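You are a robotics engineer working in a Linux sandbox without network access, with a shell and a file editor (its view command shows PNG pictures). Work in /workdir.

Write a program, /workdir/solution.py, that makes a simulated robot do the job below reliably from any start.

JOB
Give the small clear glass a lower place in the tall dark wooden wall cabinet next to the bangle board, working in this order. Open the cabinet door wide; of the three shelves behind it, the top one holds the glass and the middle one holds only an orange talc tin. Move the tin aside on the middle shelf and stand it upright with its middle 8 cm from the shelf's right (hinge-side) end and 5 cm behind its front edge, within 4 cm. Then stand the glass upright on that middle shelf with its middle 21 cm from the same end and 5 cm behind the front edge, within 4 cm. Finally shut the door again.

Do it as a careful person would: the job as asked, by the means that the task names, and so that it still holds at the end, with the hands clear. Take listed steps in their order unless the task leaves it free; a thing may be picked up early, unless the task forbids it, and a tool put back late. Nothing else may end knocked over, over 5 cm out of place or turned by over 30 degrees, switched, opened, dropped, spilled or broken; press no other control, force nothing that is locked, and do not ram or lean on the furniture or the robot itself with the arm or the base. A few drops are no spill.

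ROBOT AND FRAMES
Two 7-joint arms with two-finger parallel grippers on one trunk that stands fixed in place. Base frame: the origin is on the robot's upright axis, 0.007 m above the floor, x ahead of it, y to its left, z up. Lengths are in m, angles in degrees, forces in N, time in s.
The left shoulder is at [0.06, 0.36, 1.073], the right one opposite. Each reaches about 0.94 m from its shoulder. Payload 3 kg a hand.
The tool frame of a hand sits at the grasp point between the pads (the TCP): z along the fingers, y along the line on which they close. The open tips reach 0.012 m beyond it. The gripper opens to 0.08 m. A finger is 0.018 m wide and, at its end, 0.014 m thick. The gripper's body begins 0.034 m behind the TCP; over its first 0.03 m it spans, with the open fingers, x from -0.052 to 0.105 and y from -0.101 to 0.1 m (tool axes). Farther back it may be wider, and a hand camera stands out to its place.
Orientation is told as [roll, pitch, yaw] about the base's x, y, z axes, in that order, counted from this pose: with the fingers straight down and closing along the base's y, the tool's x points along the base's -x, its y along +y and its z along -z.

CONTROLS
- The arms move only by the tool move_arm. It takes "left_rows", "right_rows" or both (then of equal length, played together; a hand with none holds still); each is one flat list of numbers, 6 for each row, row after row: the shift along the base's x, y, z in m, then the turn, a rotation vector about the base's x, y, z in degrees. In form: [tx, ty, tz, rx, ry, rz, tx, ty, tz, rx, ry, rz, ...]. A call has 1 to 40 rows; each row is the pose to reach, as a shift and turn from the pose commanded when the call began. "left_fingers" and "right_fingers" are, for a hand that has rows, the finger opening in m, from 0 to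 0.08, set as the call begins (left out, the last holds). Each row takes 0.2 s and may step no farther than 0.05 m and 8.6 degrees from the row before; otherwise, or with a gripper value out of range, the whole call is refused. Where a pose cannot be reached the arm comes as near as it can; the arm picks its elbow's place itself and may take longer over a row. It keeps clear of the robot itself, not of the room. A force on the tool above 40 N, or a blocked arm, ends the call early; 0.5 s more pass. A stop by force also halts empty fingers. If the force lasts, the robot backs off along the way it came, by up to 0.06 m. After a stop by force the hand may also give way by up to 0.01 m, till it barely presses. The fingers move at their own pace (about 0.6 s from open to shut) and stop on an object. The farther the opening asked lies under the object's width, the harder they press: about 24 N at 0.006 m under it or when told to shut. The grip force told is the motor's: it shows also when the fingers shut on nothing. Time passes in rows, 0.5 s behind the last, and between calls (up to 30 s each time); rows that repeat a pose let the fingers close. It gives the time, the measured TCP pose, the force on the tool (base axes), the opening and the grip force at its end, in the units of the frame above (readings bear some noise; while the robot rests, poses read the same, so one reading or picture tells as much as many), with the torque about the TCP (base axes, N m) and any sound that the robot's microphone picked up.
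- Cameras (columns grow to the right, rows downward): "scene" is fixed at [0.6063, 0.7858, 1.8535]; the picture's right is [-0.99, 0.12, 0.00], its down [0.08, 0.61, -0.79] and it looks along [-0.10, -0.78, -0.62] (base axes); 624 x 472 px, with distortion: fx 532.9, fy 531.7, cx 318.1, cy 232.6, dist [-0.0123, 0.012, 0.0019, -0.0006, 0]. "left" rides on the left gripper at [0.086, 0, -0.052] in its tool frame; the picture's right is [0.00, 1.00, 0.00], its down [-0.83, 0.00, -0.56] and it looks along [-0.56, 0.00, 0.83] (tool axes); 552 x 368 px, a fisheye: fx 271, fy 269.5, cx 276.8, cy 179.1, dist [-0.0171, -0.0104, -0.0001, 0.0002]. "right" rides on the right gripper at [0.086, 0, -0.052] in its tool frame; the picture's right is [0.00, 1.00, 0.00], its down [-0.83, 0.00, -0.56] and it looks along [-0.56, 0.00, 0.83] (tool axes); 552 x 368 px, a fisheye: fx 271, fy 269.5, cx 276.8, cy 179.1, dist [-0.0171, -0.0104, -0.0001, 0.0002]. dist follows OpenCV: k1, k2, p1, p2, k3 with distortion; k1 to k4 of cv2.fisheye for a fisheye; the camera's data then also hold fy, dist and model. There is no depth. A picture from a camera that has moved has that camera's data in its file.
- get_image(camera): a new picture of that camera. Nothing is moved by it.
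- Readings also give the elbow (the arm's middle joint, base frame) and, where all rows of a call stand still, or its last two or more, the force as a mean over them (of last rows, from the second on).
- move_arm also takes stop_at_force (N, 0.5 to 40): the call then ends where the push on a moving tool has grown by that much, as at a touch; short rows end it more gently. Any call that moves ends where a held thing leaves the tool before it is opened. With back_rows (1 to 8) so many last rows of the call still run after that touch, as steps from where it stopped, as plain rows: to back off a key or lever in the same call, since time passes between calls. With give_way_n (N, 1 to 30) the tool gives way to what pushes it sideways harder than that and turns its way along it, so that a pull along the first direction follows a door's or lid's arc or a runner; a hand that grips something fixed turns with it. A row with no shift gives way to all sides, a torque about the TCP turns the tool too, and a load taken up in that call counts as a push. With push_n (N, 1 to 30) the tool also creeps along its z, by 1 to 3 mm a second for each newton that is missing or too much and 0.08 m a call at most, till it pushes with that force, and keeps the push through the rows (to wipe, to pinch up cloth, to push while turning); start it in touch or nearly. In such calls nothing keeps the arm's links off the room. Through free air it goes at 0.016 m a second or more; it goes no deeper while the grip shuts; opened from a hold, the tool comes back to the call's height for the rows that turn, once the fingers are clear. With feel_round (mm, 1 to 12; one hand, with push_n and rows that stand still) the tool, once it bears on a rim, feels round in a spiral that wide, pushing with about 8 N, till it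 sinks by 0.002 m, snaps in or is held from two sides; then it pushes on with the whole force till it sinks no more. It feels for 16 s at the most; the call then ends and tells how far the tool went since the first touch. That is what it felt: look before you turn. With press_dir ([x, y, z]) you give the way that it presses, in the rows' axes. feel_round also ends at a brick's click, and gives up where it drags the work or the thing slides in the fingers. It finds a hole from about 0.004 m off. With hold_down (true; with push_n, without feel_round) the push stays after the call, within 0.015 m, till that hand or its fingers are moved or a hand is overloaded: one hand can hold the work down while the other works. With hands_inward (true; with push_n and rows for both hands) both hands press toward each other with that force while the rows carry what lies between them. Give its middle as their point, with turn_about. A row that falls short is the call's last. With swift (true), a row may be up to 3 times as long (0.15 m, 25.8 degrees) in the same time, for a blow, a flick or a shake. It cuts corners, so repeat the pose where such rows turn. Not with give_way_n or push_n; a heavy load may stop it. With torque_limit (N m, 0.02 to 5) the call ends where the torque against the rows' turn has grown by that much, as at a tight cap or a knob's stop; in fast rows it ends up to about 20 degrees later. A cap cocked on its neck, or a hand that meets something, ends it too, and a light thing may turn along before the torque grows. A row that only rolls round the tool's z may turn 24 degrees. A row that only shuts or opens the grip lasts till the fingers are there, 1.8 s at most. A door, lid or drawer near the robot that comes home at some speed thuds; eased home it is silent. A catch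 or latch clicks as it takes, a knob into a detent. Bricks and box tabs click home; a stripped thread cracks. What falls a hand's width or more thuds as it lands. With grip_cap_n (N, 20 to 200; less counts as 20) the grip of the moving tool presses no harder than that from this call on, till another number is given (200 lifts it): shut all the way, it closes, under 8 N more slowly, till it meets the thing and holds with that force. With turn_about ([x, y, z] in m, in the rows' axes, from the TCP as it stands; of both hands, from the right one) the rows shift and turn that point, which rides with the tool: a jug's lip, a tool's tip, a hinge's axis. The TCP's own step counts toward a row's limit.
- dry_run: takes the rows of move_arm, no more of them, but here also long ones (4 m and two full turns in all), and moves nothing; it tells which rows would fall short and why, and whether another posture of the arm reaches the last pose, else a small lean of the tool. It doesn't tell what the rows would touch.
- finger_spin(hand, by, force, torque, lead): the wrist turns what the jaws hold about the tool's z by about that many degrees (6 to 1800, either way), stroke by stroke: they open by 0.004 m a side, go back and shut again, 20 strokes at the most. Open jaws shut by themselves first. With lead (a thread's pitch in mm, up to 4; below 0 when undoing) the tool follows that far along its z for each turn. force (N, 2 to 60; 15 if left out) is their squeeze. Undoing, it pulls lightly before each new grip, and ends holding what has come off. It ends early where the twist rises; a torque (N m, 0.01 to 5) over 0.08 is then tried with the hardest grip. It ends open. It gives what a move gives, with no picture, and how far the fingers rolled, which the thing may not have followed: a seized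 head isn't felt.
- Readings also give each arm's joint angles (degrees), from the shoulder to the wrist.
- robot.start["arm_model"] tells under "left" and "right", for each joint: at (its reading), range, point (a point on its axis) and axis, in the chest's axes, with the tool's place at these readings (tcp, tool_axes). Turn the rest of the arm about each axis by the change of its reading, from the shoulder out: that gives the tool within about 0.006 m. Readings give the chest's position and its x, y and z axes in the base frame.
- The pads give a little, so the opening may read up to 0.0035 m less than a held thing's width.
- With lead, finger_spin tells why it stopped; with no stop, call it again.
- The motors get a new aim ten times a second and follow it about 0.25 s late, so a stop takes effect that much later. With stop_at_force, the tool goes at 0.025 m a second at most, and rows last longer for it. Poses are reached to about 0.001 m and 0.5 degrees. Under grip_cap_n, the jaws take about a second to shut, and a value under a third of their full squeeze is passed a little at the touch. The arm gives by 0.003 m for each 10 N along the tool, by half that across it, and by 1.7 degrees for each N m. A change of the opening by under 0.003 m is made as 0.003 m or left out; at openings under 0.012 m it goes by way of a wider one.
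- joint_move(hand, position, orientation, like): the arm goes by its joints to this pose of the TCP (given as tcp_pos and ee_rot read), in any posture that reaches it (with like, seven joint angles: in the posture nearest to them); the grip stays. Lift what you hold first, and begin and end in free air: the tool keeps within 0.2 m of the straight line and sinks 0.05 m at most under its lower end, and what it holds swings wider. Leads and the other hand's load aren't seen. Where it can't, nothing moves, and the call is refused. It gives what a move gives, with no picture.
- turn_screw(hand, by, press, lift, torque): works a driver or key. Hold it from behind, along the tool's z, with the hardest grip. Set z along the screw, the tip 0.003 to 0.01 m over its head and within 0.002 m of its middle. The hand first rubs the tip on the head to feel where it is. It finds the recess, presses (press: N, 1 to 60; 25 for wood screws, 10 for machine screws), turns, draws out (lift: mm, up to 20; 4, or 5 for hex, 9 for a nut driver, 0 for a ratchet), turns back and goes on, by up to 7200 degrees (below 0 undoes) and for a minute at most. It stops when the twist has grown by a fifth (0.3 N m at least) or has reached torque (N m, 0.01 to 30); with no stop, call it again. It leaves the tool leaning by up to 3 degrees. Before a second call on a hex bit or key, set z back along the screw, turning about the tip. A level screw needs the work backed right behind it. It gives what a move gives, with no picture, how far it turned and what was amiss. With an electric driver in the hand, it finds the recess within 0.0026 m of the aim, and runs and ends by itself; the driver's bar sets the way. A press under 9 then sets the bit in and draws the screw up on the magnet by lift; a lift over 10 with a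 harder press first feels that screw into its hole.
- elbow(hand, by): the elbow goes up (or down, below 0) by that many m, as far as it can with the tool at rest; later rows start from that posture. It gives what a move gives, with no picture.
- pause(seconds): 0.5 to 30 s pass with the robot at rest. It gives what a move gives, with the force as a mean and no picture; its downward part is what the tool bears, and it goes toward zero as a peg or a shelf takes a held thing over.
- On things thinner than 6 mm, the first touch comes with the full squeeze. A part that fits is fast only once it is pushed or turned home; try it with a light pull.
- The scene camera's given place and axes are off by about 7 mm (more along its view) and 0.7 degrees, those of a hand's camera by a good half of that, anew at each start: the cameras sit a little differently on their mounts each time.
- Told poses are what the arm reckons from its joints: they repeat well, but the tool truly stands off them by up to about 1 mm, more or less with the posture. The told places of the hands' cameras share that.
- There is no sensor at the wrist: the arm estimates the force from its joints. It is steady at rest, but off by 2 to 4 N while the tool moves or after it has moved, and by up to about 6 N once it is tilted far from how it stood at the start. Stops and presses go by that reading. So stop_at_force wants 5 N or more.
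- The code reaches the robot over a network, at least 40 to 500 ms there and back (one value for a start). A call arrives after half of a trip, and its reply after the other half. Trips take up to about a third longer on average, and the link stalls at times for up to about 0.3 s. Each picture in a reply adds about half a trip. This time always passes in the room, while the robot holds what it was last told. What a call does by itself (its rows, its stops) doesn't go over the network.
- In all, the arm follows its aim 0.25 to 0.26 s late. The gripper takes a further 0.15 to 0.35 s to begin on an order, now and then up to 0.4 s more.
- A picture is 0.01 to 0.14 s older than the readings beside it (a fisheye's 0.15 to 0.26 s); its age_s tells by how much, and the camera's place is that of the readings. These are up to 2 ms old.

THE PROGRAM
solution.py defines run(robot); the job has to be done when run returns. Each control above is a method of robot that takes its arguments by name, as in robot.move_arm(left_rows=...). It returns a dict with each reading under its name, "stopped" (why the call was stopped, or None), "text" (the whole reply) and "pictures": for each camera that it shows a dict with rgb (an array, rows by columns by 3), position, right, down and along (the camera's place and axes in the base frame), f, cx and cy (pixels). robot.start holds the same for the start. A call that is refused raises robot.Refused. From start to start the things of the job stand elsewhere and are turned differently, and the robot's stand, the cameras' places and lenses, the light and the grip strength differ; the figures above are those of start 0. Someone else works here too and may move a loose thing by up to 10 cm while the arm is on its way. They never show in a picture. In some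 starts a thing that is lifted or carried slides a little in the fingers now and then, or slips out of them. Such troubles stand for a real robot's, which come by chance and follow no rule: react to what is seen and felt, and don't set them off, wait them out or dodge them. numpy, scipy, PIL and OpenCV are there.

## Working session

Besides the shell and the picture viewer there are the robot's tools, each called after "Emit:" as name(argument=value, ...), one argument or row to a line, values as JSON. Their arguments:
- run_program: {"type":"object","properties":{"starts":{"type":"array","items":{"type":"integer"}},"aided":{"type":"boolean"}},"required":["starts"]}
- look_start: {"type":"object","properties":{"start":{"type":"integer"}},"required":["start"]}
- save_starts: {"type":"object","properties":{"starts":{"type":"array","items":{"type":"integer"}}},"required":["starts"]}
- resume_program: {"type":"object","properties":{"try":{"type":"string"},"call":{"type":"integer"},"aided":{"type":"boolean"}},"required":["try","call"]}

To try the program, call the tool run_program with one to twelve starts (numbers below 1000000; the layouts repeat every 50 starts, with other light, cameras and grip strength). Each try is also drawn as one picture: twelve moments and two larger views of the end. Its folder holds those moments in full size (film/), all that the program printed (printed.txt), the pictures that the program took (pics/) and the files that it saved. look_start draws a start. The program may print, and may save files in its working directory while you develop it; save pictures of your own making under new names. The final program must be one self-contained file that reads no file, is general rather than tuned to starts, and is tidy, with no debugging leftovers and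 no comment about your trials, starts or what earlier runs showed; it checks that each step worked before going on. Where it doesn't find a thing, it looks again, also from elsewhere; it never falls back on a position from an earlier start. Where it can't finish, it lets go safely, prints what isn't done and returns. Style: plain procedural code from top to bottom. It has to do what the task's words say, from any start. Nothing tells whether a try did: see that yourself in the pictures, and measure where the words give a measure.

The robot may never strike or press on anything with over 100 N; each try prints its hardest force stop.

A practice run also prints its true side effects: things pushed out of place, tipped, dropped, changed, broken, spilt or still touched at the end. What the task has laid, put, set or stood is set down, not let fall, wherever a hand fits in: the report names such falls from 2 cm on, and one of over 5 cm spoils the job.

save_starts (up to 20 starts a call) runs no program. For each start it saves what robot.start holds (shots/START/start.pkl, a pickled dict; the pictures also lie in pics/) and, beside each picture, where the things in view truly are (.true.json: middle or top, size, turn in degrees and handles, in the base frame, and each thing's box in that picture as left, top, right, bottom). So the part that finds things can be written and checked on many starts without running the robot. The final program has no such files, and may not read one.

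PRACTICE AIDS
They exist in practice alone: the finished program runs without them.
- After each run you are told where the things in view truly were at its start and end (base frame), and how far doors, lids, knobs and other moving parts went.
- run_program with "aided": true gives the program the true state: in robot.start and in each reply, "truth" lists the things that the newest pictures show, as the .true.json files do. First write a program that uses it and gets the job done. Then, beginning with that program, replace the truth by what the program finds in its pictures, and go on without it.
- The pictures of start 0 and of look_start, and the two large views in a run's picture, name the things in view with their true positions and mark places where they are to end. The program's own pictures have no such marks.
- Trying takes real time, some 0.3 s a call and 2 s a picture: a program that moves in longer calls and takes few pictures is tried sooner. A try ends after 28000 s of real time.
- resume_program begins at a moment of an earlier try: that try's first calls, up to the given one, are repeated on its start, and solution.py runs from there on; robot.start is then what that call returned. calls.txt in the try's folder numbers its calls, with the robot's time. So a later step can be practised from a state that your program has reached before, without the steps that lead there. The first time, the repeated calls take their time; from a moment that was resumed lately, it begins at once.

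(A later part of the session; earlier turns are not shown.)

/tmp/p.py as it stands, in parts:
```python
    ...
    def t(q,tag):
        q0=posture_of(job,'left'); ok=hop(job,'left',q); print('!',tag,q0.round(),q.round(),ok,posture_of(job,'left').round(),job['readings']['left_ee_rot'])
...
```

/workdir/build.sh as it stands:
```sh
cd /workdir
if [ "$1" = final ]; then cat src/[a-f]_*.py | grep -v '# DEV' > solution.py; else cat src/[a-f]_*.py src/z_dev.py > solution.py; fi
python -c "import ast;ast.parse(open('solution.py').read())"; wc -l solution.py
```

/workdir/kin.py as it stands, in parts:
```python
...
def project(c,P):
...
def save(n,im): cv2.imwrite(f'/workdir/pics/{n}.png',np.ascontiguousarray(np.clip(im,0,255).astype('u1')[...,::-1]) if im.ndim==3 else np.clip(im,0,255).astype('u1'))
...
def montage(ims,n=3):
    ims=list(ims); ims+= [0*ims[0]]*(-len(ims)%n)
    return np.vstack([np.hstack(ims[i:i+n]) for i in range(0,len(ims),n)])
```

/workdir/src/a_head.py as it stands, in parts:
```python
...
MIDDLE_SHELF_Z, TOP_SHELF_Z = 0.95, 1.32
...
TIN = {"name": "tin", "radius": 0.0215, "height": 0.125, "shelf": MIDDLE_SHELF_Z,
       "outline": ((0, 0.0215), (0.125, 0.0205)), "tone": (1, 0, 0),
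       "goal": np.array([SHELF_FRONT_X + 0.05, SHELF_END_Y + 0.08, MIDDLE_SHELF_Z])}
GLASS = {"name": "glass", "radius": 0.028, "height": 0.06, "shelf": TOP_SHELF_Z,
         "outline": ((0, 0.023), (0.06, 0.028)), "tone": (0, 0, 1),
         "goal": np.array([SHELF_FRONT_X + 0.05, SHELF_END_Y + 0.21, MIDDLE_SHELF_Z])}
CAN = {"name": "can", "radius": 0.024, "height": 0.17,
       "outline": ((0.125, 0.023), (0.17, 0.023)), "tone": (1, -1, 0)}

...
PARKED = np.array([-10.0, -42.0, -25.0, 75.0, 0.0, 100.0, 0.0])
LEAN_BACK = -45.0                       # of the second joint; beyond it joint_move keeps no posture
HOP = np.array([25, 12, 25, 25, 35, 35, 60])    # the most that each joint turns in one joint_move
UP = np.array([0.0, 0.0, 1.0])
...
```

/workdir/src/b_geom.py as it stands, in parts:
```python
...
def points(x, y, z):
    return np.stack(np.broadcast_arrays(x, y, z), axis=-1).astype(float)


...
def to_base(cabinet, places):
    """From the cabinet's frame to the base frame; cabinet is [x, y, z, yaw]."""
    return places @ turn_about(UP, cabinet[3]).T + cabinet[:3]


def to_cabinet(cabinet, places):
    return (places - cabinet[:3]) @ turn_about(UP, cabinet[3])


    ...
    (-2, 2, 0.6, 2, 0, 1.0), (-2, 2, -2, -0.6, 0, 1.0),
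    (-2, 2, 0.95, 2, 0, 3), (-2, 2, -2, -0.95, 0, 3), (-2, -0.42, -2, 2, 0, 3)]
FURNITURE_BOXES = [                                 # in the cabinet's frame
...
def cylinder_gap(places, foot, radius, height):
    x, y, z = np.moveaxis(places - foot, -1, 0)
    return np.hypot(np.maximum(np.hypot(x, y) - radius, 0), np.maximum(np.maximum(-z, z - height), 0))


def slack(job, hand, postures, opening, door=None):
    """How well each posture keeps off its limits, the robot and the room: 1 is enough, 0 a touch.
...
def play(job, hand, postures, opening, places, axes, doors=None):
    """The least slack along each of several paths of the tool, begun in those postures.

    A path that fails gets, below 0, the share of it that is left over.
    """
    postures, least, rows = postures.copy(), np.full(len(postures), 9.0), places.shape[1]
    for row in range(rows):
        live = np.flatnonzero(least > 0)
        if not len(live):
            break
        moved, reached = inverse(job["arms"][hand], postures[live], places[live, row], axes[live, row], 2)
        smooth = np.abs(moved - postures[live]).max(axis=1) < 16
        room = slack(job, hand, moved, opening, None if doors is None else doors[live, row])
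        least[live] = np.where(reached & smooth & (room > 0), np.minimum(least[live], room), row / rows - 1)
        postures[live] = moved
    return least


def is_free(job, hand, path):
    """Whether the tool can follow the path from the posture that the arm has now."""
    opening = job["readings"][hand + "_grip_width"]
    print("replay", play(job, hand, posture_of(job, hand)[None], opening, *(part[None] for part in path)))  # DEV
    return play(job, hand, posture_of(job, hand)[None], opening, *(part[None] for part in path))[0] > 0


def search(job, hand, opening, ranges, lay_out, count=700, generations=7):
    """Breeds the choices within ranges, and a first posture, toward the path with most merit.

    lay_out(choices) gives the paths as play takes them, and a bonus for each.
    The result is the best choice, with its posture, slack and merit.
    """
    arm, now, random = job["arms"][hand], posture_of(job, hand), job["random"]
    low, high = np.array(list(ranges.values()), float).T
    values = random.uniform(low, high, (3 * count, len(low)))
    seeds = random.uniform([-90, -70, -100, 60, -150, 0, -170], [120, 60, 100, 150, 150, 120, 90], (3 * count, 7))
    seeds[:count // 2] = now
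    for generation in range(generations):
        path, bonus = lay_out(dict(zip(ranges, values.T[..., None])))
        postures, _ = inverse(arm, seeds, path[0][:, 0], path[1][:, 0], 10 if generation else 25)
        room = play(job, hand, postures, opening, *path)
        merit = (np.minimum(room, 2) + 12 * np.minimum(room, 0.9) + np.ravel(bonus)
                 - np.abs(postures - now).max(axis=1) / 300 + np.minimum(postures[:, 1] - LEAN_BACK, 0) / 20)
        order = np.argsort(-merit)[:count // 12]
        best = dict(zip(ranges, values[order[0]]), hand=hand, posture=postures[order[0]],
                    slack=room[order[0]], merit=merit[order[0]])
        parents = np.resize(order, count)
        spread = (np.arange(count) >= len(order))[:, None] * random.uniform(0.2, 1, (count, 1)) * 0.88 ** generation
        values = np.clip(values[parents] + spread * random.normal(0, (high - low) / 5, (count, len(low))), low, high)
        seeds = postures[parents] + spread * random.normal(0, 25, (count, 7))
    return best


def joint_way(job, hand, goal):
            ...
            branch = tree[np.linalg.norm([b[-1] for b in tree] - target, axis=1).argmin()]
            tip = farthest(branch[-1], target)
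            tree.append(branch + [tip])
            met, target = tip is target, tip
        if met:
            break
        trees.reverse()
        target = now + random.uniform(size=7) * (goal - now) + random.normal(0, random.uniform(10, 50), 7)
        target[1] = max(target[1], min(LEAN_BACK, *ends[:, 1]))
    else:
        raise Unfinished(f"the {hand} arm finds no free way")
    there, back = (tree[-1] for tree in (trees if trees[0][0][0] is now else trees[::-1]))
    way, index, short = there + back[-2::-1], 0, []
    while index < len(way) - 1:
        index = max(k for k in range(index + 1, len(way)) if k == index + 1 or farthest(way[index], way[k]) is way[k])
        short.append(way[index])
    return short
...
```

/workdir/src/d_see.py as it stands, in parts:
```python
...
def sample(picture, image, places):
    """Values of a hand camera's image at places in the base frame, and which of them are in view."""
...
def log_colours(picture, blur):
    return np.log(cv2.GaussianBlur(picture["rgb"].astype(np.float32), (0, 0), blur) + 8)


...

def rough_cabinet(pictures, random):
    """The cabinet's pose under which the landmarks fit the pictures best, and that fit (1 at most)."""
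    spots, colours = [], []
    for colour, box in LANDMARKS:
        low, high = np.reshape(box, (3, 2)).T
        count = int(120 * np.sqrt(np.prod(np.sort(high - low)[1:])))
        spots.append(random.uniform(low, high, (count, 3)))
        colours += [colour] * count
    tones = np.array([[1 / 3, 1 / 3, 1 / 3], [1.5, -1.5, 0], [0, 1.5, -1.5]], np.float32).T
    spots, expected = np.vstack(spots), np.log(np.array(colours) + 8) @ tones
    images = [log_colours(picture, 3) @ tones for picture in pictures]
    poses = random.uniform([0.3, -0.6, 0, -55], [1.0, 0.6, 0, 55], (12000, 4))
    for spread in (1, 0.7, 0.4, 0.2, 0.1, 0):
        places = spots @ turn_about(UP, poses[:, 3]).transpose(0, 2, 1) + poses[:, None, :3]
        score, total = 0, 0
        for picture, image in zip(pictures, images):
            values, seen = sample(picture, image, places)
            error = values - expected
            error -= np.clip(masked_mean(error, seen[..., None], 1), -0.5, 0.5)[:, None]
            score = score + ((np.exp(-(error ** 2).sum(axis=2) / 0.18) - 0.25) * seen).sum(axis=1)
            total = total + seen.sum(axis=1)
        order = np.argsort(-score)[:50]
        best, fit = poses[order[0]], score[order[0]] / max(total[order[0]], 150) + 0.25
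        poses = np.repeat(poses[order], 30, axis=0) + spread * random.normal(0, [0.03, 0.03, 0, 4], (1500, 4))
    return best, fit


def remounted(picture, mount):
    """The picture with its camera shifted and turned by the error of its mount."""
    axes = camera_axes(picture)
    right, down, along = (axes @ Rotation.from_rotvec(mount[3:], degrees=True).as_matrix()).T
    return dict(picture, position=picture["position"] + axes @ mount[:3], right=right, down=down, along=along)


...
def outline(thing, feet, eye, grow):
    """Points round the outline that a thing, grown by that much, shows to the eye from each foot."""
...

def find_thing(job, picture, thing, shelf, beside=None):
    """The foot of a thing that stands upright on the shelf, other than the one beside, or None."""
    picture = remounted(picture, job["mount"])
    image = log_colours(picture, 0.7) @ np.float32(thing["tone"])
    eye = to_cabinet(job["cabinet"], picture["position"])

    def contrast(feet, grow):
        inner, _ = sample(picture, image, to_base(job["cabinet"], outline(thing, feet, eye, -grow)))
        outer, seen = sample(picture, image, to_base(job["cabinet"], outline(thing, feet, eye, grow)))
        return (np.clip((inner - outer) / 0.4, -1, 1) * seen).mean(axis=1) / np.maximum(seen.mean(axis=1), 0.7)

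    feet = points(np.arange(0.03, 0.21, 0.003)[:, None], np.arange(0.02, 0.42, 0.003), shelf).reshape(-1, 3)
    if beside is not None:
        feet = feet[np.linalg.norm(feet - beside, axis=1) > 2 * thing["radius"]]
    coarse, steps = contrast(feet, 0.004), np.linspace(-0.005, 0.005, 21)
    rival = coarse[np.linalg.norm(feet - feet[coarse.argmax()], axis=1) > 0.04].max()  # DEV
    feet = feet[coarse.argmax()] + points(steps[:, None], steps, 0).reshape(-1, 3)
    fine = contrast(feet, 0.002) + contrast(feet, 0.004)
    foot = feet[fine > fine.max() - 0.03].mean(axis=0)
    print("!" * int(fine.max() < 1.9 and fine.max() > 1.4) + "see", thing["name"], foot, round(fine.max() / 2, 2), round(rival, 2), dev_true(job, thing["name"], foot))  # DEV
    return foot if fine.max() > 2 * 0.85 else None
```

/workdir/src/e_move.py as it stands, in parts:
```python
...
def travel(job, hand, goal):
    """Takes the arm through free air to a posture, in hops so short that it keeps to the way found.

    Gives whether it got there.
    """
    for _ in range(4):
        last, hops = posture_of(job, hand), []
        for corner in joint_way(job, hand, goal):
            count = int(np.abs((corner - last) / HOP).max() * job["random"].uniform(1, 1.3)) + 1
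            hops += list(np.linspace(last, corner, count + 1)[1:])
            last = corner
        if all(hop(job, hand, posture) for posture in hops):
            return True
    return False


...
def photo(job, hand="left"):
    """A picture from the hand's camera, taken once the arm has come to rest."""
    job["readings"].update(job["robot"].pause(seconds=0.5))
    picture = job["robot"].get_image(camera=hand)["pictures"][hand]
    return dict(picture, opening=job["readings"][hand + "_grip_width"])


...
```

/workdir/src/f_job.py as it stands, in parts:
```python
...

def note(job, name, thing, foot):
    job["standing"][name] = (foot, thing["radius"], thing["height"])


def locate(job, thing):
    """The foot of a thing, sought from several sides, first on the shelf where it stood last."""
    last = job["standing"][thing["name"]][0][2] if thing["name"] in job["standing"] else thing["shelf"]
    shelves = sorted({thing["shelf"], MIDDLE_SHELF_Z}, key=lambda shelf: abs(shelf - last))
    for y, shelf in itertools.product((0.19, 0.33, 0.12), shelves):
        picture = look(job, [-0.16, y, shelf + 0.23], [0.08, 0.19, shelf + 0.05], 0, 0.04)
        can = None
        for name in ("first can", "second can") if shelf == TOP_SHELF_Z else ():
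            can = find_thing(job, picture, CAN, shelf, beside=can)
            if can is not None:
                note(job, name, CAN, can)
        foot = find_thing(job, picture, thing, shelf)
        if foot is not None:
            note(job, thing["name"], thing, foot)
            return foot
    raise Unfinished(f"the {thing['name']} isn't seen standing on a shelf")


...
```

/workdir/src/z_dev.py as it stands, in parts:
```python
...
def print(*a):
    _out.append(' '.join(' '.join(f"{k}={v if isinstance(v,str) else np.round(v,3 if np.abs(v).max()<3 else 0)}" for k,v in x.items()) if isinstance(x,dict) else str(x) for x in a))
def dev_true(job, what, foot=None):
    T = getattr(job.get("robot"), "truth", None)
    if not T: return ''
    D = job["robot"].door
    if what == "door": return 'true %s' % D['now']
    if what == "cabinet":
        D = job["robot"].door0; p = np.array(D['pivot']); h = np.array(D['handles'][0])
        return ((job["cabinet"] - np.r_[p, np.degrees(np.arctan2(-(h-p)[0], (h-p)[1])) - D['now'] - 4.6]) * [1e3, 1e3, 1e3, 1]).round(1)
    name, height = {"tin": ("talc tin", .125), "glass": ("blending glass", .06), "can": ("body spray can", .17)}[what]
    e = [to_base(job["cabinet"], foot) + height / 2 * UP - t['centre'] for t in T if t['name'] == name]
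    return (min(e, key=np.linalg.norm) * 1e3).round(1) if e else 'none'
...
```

```bash
cd /workdir && head -18 runs/018_start1/dev.txt | cut -c1-200; grep -B2 -m1 REFUSED runs/017_start{2,5,6}/dev.txt | cut -c1-170;  grep -B2 -A2 'REFUSED.* 167' runs/017_start6/dev.txt | cut -c1-170
```

```text
   1 join r 1.8 [0.5214, -0.4399, 1.4107] [ -1 -14  -7  86   0  96   0] F [-0.4, -0.1, 2.1] w 0.08 0.0 [20.5] 
   2 join r 2.9 [0.4349, -0.513, 1.502] [ -5 -24 -13  83   1  98  -1] F [0.9, 0.5, 1.5] w 0.08 0.0 [20.5] 
   3 join r 3.9 [0.3187, -0.5718, 1.5739] [ -7 -33 -19  79   0  98   0] F [1.3, 0.4, 0.2] w 0.08 0.0 [20.5] 
   4 join r 5.0 [0.1829, -0.612, 1.6178] [-10 -42 -25  76   0 100   0] F [1.4, 0.3, 1.4] w 0.08 0.1 [20.5] 
   5 join l 6.5 [0.3482, 0.1623, 1.4974] [ 31  -9  13  61 -20 134   6] F [0.1, -0.3, 0.3] w 0.08 0.0 [20.5] 
   6 join l 8.1 [0.3885, 0.1498, 1.4704] [ 48 -10   7  76 -45 126 -24] F [-0.6, -0.3, 1.1] w 0.08 0.0 [20.5] 
   7 join l 9.1 [0.3943, 0.1409, 1.4669] [ 49 -10   8  80 -50 124 -32] F [-1.2, 1.7, 0.4] w 0.08 0.1 [20.5] 
! 0.25 [ 48. -10.   7.  76. -45. 126. -24.] [ 53. -10.   5.  80. -51. 124. -32.] True [ 49. -10.   8.  80. -50. 124. -32.] [42.0, 24.4, -54.6]
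   8 join l 10.1 [0.3991, 0.1292, 1.4641] [ 56 -10   4  83 -56 122 -39] F [-1.2, 0.8, 1.2] w 0.08 0.1 [20.5] 
! 0.5 [ 49. -10.   8.  80. -50. 124. -32.] [ 57. -10.   4.  84. -56. 122. -39.] True [ 56. -10.   4.  83. -56. 122. -39.] [45.2, 31.9, -60.2]
   9 join l 11.0 [0.4008, 0.1158, 1.4623] [ 57 -11   6  87 -62 120 -47] F [-0.2, 0.8, 2.1] w 0.08 0.1 [20.5] 
! 0.75 [ 56. -10.   4.  83. -56. 122. -39.] [ 61. -11.   2.  87. -62. 121. -46.] True [ 57. -11.   6.  87. -62. 120. -47.] [48.9, 40.3, -64.6]
   10 join l 12.1 [0.4016, 0.0995, 1.4609] [ 58 -11   7  91 -67 118 -54] F [-1.7, 0.2, 0.8] w 0.08 0.1 [20.5] 
! 1 [ 57. -11.   6.  87. -62. 120. -47.] [ 65. -11.   1.  91. -68. 119. -54.] True [ 58. -11.   7.  91. -67. 118. -54.] [51.9, 49.2, -69.0]
   11 move l 12.8 [0.4017, 0.0998, 1.4611] [ 58 -11   7  91 -67 118 -54] F [-1.8, 0.1, 0.7] w 0.08 0.0 [20.5] 
!mv None [ 57.5 -10.9   7.2  90.9 -66.8 118.1 -54.4] [52.0, 49.1, -68.9] [ 0.0003 -0.0004  0.0001] t_elbow: [-0.0999, -0.366, 1.3579]
left joints allow a turn about the tool's z of: [150.0, -170.0]
chest position: [0.0, -0.0001, 1.073]
runs/017_start2/dev.txt-   10 join l 16.5 [0.3609, 0.1618, 1.4913] [ 34 -11  10  65 -21 129   5] F [0.6, 0.5, -0.8] w 0.08 0.0 [9.3] 
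runs/017_start2/dev.txt-   11 join l 18.3 [0.4184, 0.1281, 1.4688] [ 38  -8  15  75 -44 119 -25] F [0.8, -0.4, -1.3] w 0.08 0.1 [9.3] 
runs/017_start2/dev.txt:!REFUSED joint_move it found no way there; nothing moved [ 51.  -5.  12.  85. -68. 110. -55.]
--
runs/017_start5/dev.txt-   10 join l 13.7 [0.3808, 0.1405, 1.4847] [ 36  -7   9  62 -20 128   6] F [-2.2, 0.6, 0.8] w 0.08 0.1 [13.9] 
runs/017_start5/dev.txt-   11 join l 15.4 [0.4387, 0.1065, 1.4621] [ 39  -3  14  70 -44 118 -25] F [-1.9, 1.4, 0.6] w 0.08 0.1 [13.9] 
runs/017_start5/dev.txt:!REFUSED joint_move it found no way there; nothing moved [ 63.   0.  -0.  79. -68. 109. -56.]
--
runs/017_start6/dev.txt-   8 join r 11.1 [0.1816, -0.6126, 1.6196] [ -9 -42 -25  75  -1 100   1] F [0.1, 1.1, -2.7] w 0.0799 0.1 [0.0] 
runs/017_start6/dev.txt-   9 join l 13.0 [0.3782, 0.1402, 1.4845] [ 34  -6  15  63 -29 129  -3] F [-1.2, 0.9, 0.4] w 0.0799 0.0 [0.0] 
runs/017_start6/dev.txt:!REFUSED joint_move it found no way there; nothing moved [ 37.  -6.  23.  81. -59. 117. -44.]
   214 join l 313.9 [0.3776, 0.0555, 0.9841] [-25 -23  95 154 -90  65 -58] F [-0.6, -1.3, 0.3] w 0.0796 0.0 [95.0] 
   215 join l 315.3 [0.3231, 0.0793, 1.0113] [ -4 -30  86 160 -78  70 -65] F [-0.9, -0.2, 0.2] w 0.0796 0.1 [95.0] 
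!REFUSED joint_move it found no way there; nothing moved [ 17. -39.  77. 167. -65.  73. -73.]
   216 join l 316.7 [0.3934, 0.0962, 1.1314] [ -6 -33  68 146 -64  74 -55] F [-0.4, -1.2, -1.6] w 0.0796 0.1 [95.0] 
   217 join l 318.2 [0.4404, 0.1645, 1.2556] [ -5 -33  48 132 -52  80 -43] F [-0.9, -0.3, 0.0] w 0.0796 0.0 [95.0] 
```

```bash
cd /workdir && cat > lib.py <<'E'
import sys,time,glob,re,kin
exec(''.join(l for f in sorted(glob.glob('/workdir/src/[a-f]_*.py')) for l in open(f) if '# DEV' not in l))
np.set_printoptions(suppress=True,linewidth=200,precision=3)
def getpics(run):
    L=kin.log(run); rd=dict(L[0][2]); out=[]
    for n,k,r in L:
        if n=='get_image': out.append(dict(r['pictures'][k['camera']],opening=rd[k['camera']+'_grip_width'],truth=r.get('truth'),hand=k['camera'],readings=dict(rd)))
        else: rd.update(r)
    return out
def true(run):
    p,yaw,now=kin.cab(int(run.split('start')[1])%50); return np.r_[p,yaw],now
def jobof(run):
    l=[l for l in open(run+'/dev.txt') if l.startswith('!survey')][-1]; a=re.findall(r'\[([^\]]*)\]',l)
    return dict(cabinet=true(run)[0]+np.array(a[1].split(),float)/[1e3,1e3,1e3,1],mount=np.array(a[2].split(),float)/np.repeat([1e3,1],3))
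NAMES={"tin": "talc tin", "glass": "blending glass", "can": "body spray can"}
def feet(job,c,th): return [to_cabinet(job['cabinet'],np.array(t['centre']))-UP*th['height']/2 for t in c['truth'] if t['name']==NAMES[th['name']] and .93<t['centre'][2]<1.6]
E
cat > off8.py <<'E'
from lib import *
from scipy.optimize import minimize
D=[]
for run in sorted(glob.glob('runs/017_*')):
    job=jobof(run)
    for c in getpics(run)[12:-2]:
        if c['opening']>.07: D.append((job,remounted(c,job['mount'])))
ims=[]
for th in (TIN,GLASS,CAN):
    S=[]
    for job,c in D:
        eye=to_cabinet(job['cabinet'],c['position'])
        for f in feet(job,c,th):
            f[2]=1.32 if f[2]>1.2 else .95
            if .06<np.linalg.norm((eye-f)[:2])<.33 and 0<eye[2]-f[2]<.3:
                im=c['rgb'].astype('f4')@np.float32(th['tone'])
                if sample(c,im,to_base(job['cabinet'],outline(th,f[None],eye,.003)))[1].all(): S.append((job,c,im,eye,f))
    g=np.arange(-.012,.0121,.0005); O=[]
    for job,c,im,eye,f in S:
        V=np.array([sample(c,im,to_base(job['cabinet'],outline(th,f[None],eye,x)))[0][0] for x in g]); O.append(g[np.gradient(V,axis=0).argmin(axis=0)])
    print(th['name'],len(S)); print((np.median(O,axis=0)*1e3).reshape(4,10).round(1))
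    for job,c,im,eye,f in S[:2]+S[-2:]:
        u,v,_=kin.project(c,to_base(job['cabinet'],outline(th,f[None],eye,0))[0]); cu,cv=u.mean(),(v.min()+v.max())/2; k=330/max(np.ptp(u),np.ptp(v))
        I=cv2.warpAffine(c['rgb'],np.array([[k,0,200-k*cu],[0,k,200-k*cv]]),(400,400),flags=cv2.INTER_CUBIC)
        for a,b in zip(u,v): cv2.circle(I,(int(200+k*(a-cu)),int(200+k*(b-cv))),2,(0,255,0),-1)
        ims.append(I)
kin.save('m',kin.montage(ims,4))
E
python off8.py
```

```text
tin 33
[[-0.5  0.   0.5  0.5  0.5  0.5  0.  -0.5 -0.5 -0.5]
 [ 0.   0.5  0.5  0.5  0.5  1.   0.5 -0.5 -0.5 -0.5]
 [-0.5 -1.  -1.  -1.  -1.5 -1.5 -1.5 -2.  -1.5 -0.5]
 [-1.  -2.  -1.5 -1.5 -1.  -1.  -1.5 -1.5 -2.  -1. ]]
glass 28
[[-0.5  1.5  1.3  1.   1.   0.5  0.5  0.5  0.   0. ]
 [ 0.   2.   2.   1.8  1.5  1.5  1.   0.5  0.5  0.5]
 [-0.5 -1.  -1.5 -1.5  0.5 -1.2 -2.  -1.5 -1.5 -1. ]
 [-0.5 -0.5 -0.5  0.   0.   0.   0.   0.   0.   0.5]]
can 8
[[-1.7 -1.7 -2.  -1.7 -1.2 -1.5 -1.5 -1.7 -1.7 -1.2]
 [ 0.   0.   0.  -0.2  0.  -0.5  0.  -0.2 -0.2 -1. ]
 [ 0.   0.3  1.   1.   1.   1.   1.   0.5 -0.7 -2.5]
 [-2.2 -2.2 -1.5 -1.  -1.  -1.  -1.  -1.2 -2.  -1.5]]
```

View /workdir/pics/m.png

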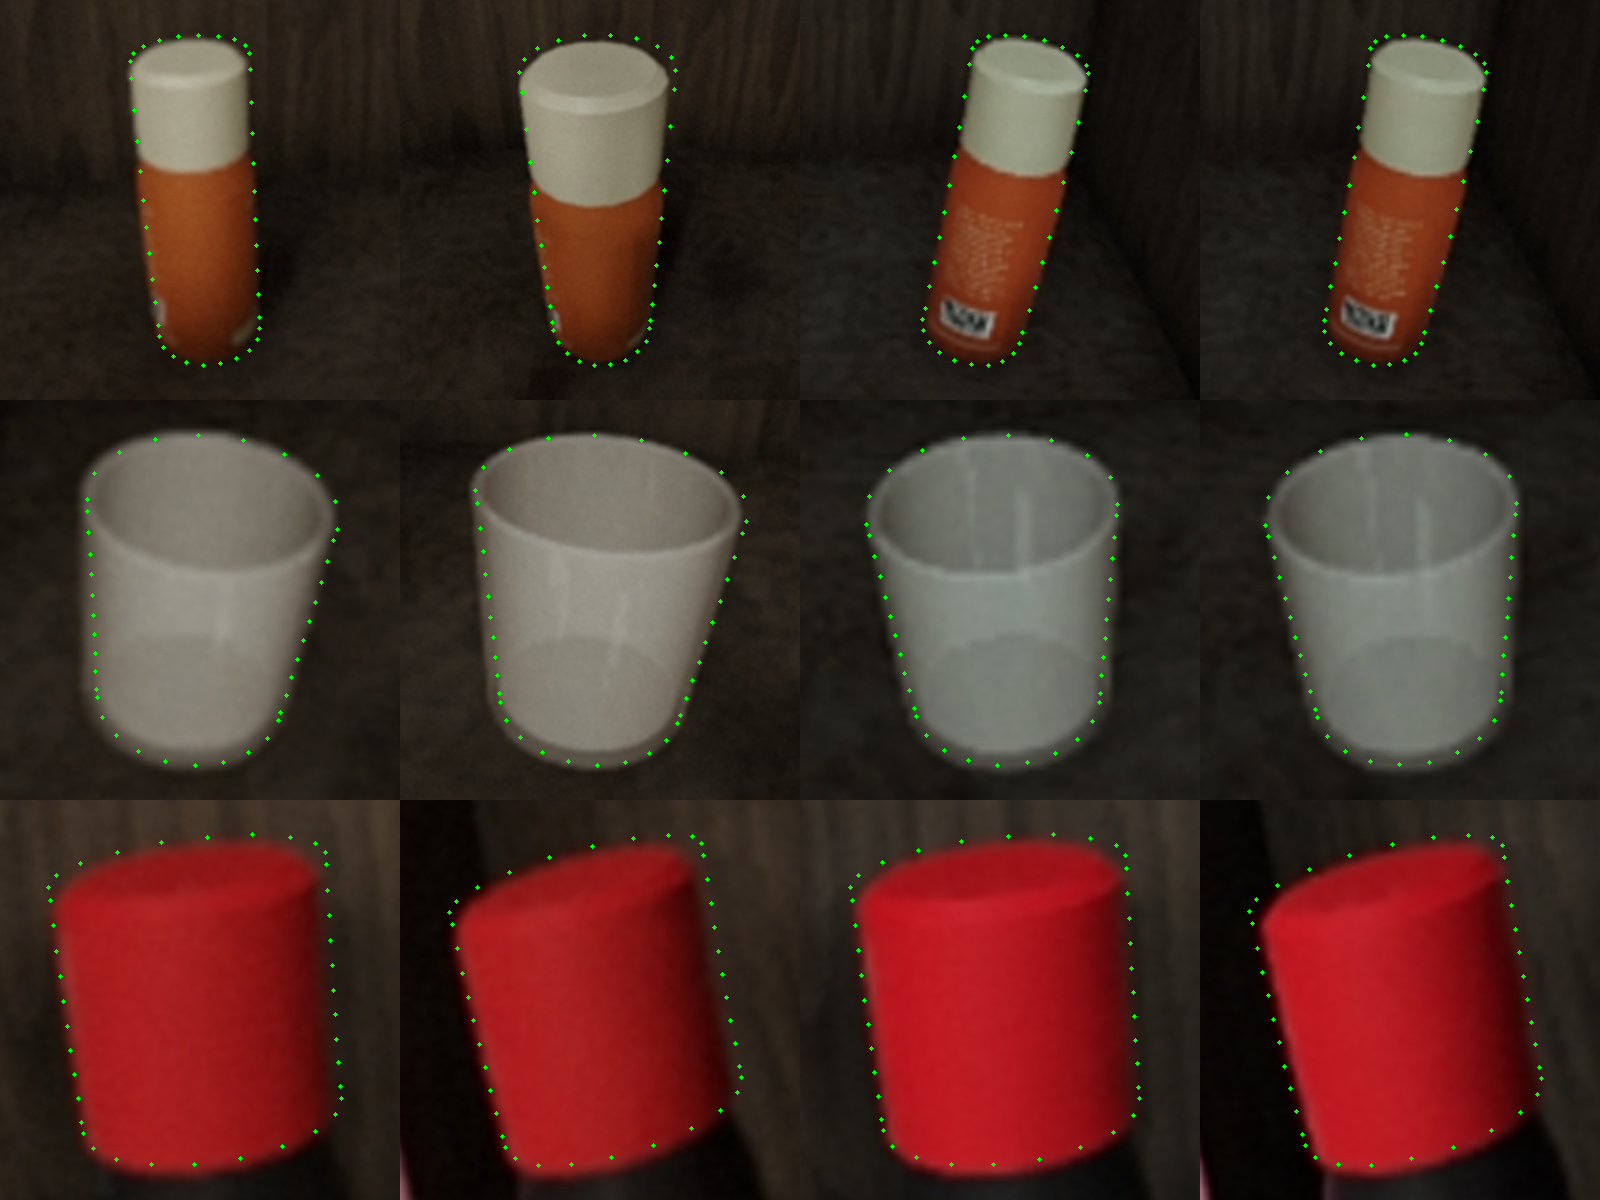

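```bash
cd /workdir && python - <<'E'
h=open('src/a_head.py').read()
h=h.replace("((0, 0.0215), (0.125, 0.0205))","((0.001, 0.0215), (0.123, 0.0203))").replace("((0, 0.023), (0.06, 0.028))","((0.003, 0.0245), (0.06, 0.028))")
h=h.replace('''CAN = {"name": "can", "radius": 0.024, "height": 0.17,
       "outline": ((0.125, 0.023), (0.17, 0.023)), "tone": (1, -1, 0)}''','''CANS = [{"name": name, "radius": 0.024, "height": 0.17,
         "outline": ((0.123, 0.022), (0.169, 0.022)), "tone": (1, -1, 0)} for name in ("first can", "second can")]''')
h=h.replace("HOP = np.array([25, 12, 25, 25, 35, 35, 60])","HOP = np.array([20, 10, 20, 20, 25, 25, 30])")
open('src/a_head.py','w').write(h)
d=open('src/d_see.py').read()
d=d[:d.index("def find_thing(")]+'''def find_thing(job, picture, thing, shelf):
    """The foot of a thing that stands upright on the shelf, not behind one that is known, or None."""
    picture = remounted(picture, job["mount"])
    eye, tone = to_cabinet(job["cabinet"], picture["position"]), np.float32(thing["tone"])

    def contrast(image, feet, grow):
        inner, _ = sample(picture, image, to_base(job["cabinet"], outline(thing, feet, eye, -grow)))
        outer, seen = sample(picture, image, to_base(job["cabinet"], outline(thing, feet, eye, grow)))
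        return (inner - outer) * seen, np.maximum(seen.mean(axis=1), 0.7)

    feet = points(np.arange(0.03, 0.21, 0.003)[:, None], np.arange(0.02, 0.42, 0.003), shelf).reshape(-1, 3)
    for name, shape in job["standing"].items():
        if name != thing["name"]:
            sights = np.linspace(eye, feet + np.mean(thing["outline"], axis=0)[0] * UP, 30)
            feet = feet[cylinder_gap(sights, *shape).min(axis=0) > 0]
    steps, share = contrast(log_colours(picture, 0.7) @ tone, feet, 0.004)
    fits = np.clip(steps / 0.4, -1, 1).mean(axis=1) / share
    rival = fits[np.linalg.norm(feet - feet[fits.argmax()], axis=1) > 0.05].max()  # DEV
    if fits.max() < 0.88:
        print("!unseen", thing["name"], feet[fits.argmax()], round(fits.max(), 2), dev_true(job, thing["name"], feet[fits.argmax()]))  # DEV
        return None
    nearby = np.linspace(-0.02, 0.02, 81)
    feet = feet[fits.argmax()] + points(nearby[:, None], nearby, 0).reshape(-1, 3)
    steps, share = contrast(cv2.GaussianBlur(picture["rgb"] @ tone, (0, 0), 1), feet, 0.0015)
    print("!" * int(fits.max() < 0.95 or rival > 0.88 and "can" not in thing["name"]) + "see", thing["name"], feet[steps.mean(axis=1).argmax()], round(fits.max(), 2), round(rival, 2), dev_true(job, thing["name"], feet[steps.mean(axis=1).argmax()]))  # DEV
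    return feet[steps.mean(axis=1).argmax()]


'''
open('src/d_see.py','w').write(d)
f=open('src/f_job.py').read()
f=f.replace('''def note(job, name, thing, foot):
    job["standing"][name] = (foot, thing["radius"], thing["height"])''','''def note(job, thing, foot):
    job["standing"][thing["name"]] = (foot, thing["radius"], thing["height"])''')
f=f.replace('''        can = None
        for name in ("first can", "second can") if shelf == TOP_SHELF_Z else ():
            can = find_thing(job, picture, CAN, shelf, beside=can)
            if can is not None:
                note(job, name, CAN, can)
        foot = find_thing(job, picture, thing, shelf)
        if foot is not None:
            note(job, thing["name"], thing, foot)
            return foot
''','''        for sought in CANS + [thing] if shelf == TOP_SHELF_Z else [thing]:
            foot = find_thing(job, picture, sought, shelf)
            if foot is not None:
                note(job, sought, foot)
        if foot is not None:
            return foot
''').replace('note(job, thing["name"], thing, ','note(job, thing, ').replace("[-0.16, y, shelf + 0.23]","[-0.14, y, shelf + 0.26]")
open('src/f_job.py','w').write(f)
z=open('src/z_dev.py').read()
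z=z.replace('.17)}[what]','.17)}[what.split()[-1]]')
open('src/z_dev.py','w').write(z)
e=open('src/e_move.py').read()
e=e.replace('''    for _ in range(4):
        last, hops''','''    for fineness in (1, 1.5, 2.5, 4):
        last, hops''').replace('''.max() * job["random"].uniform(1, 1.3)) + 1''','''.max() * fineness) + 1''')
open('src/e_move.py','w').write(e)
g=open('src/b_geom.py').read()
g=g.replace('''        smooth = np.abs(moved - postures[live]).max(axis=1) < 16
        room = slack(job, hand, moved, opening, None if doors is None else doors[live, row])
        least[live] = np.where(reached & smooth & (room > 0), ''','''        calm = (20 - np.abs(moved - postures[live]).max(axis=1)) / 6
        room = np.minimum(calm, slack(job, hand, moved, opening, None if doors is None else doors[live, row]))
        least[live] = np.where(reached & (room > 0), ''')
g=g.replace("+ np.minimum(postures[:, 1] - LEAN_BACK, 0) / 20)","- np.maximum(np.abs(postures[:, 1]) - LEAN, 0) / 20)")
g=g.replace("target[1] = max(target[1], min(LEAN_BACK, *ends[:, 1]))","target[1] = np.clip(target[1], min(-LEAN, *ends[:, 1]), max(LEAN, *ends[:, 1]))")
g=g.replace("(-2, -0.42, -2, 2, 0, 3)]","(-2, -0.42, -2, 2, 0, 3), (-2, 2, -2, 2, 2.0, 3)]")
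open('src/b_geom.py','w').write(g)
h=open('src/a_head.py').read()
h=h.replace("LEAN_BACK = -45.0                       # of the second joint; beyond it joint_move keeps no posture","LEAN = 45.0                             # of the upper arm; with a lower elbow joint_move may stray")
open('src/a_head.py','w').write(h)
E
cat > off9.py <<'E'
from lib import *
R={}
for run in sorted(glob.glob(sys.argv[1])):
    job=jobof(run); job['standing']={}
    for i,c in list(enumerate(getpics(run)))[13:-2]:
        eye=to_cabinet(job['cabinet'],c['position'])
        for th in (TIN,*CANS,GLASS):
            F=feet(job,c,th)
            if not F: continue
            f=F[0]; z=1.32 if f[2]>1.2 else .95
            if c['opening']>.07 and (.17 if 'can' in th['name'] else .035)<np.linalg.norm((eye-f)[:2])<.33 and 0<eye[2]-z<.33:
                if 'can' in th['name'] and eye[2]-z<.19: continue
                g=find_thing(job,c,th,z)
                if g is None: print(run,i,th['name'],'none',eye-f); continue
                note(job,th,g); R.setdefault(th['name'],[]).append(min((g-f for f in F),key=np.linalg.norm)[:2]*1e3)
for k,v in R.items(): print(k,len(v),np.mean(v,axis=0),np.std(v,axis=0),np.abs(v).max(axis=0))
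E
sed -i "s/NAMES\[th\['name'\]\]/NAMES[th['name'].split()[-1]]/" lib.py; python off9.py 'runs/017_*'; sh build.sh
```

```text
runs/017_start1 32 tin none [-0.032  0.131  0.139]
runs/017_start2 32 tin none [-0.031  0.126  0.137]
runs/017_start2 32 glass none [-0.035 -0.006  0.137]
runs/017_start5 33 tin none [-0.032  0.129  0.138]
runs/017_start6 27 glass none [-0.036 -0.001  0.137]
runs/017_start6 32 tin none [-0.033  0.129  0.137]
runs/017_start6 32 glass none [-0.036 -0.002  0.137]
tin 37 [ 1.027 -0.324] [0.978 1.339] [3.728 4.135]
first can 4 [-0.506  0.63 ] [0.743 0.98 ] [1.722 2.014]
second can 4 [-0.709  0.61 ] [0.493 0.578] [1.241 1.529]
glass 28 [0.664 0.376] [0.59 0.58] [1.45  1.388]
1006 solution.py
```

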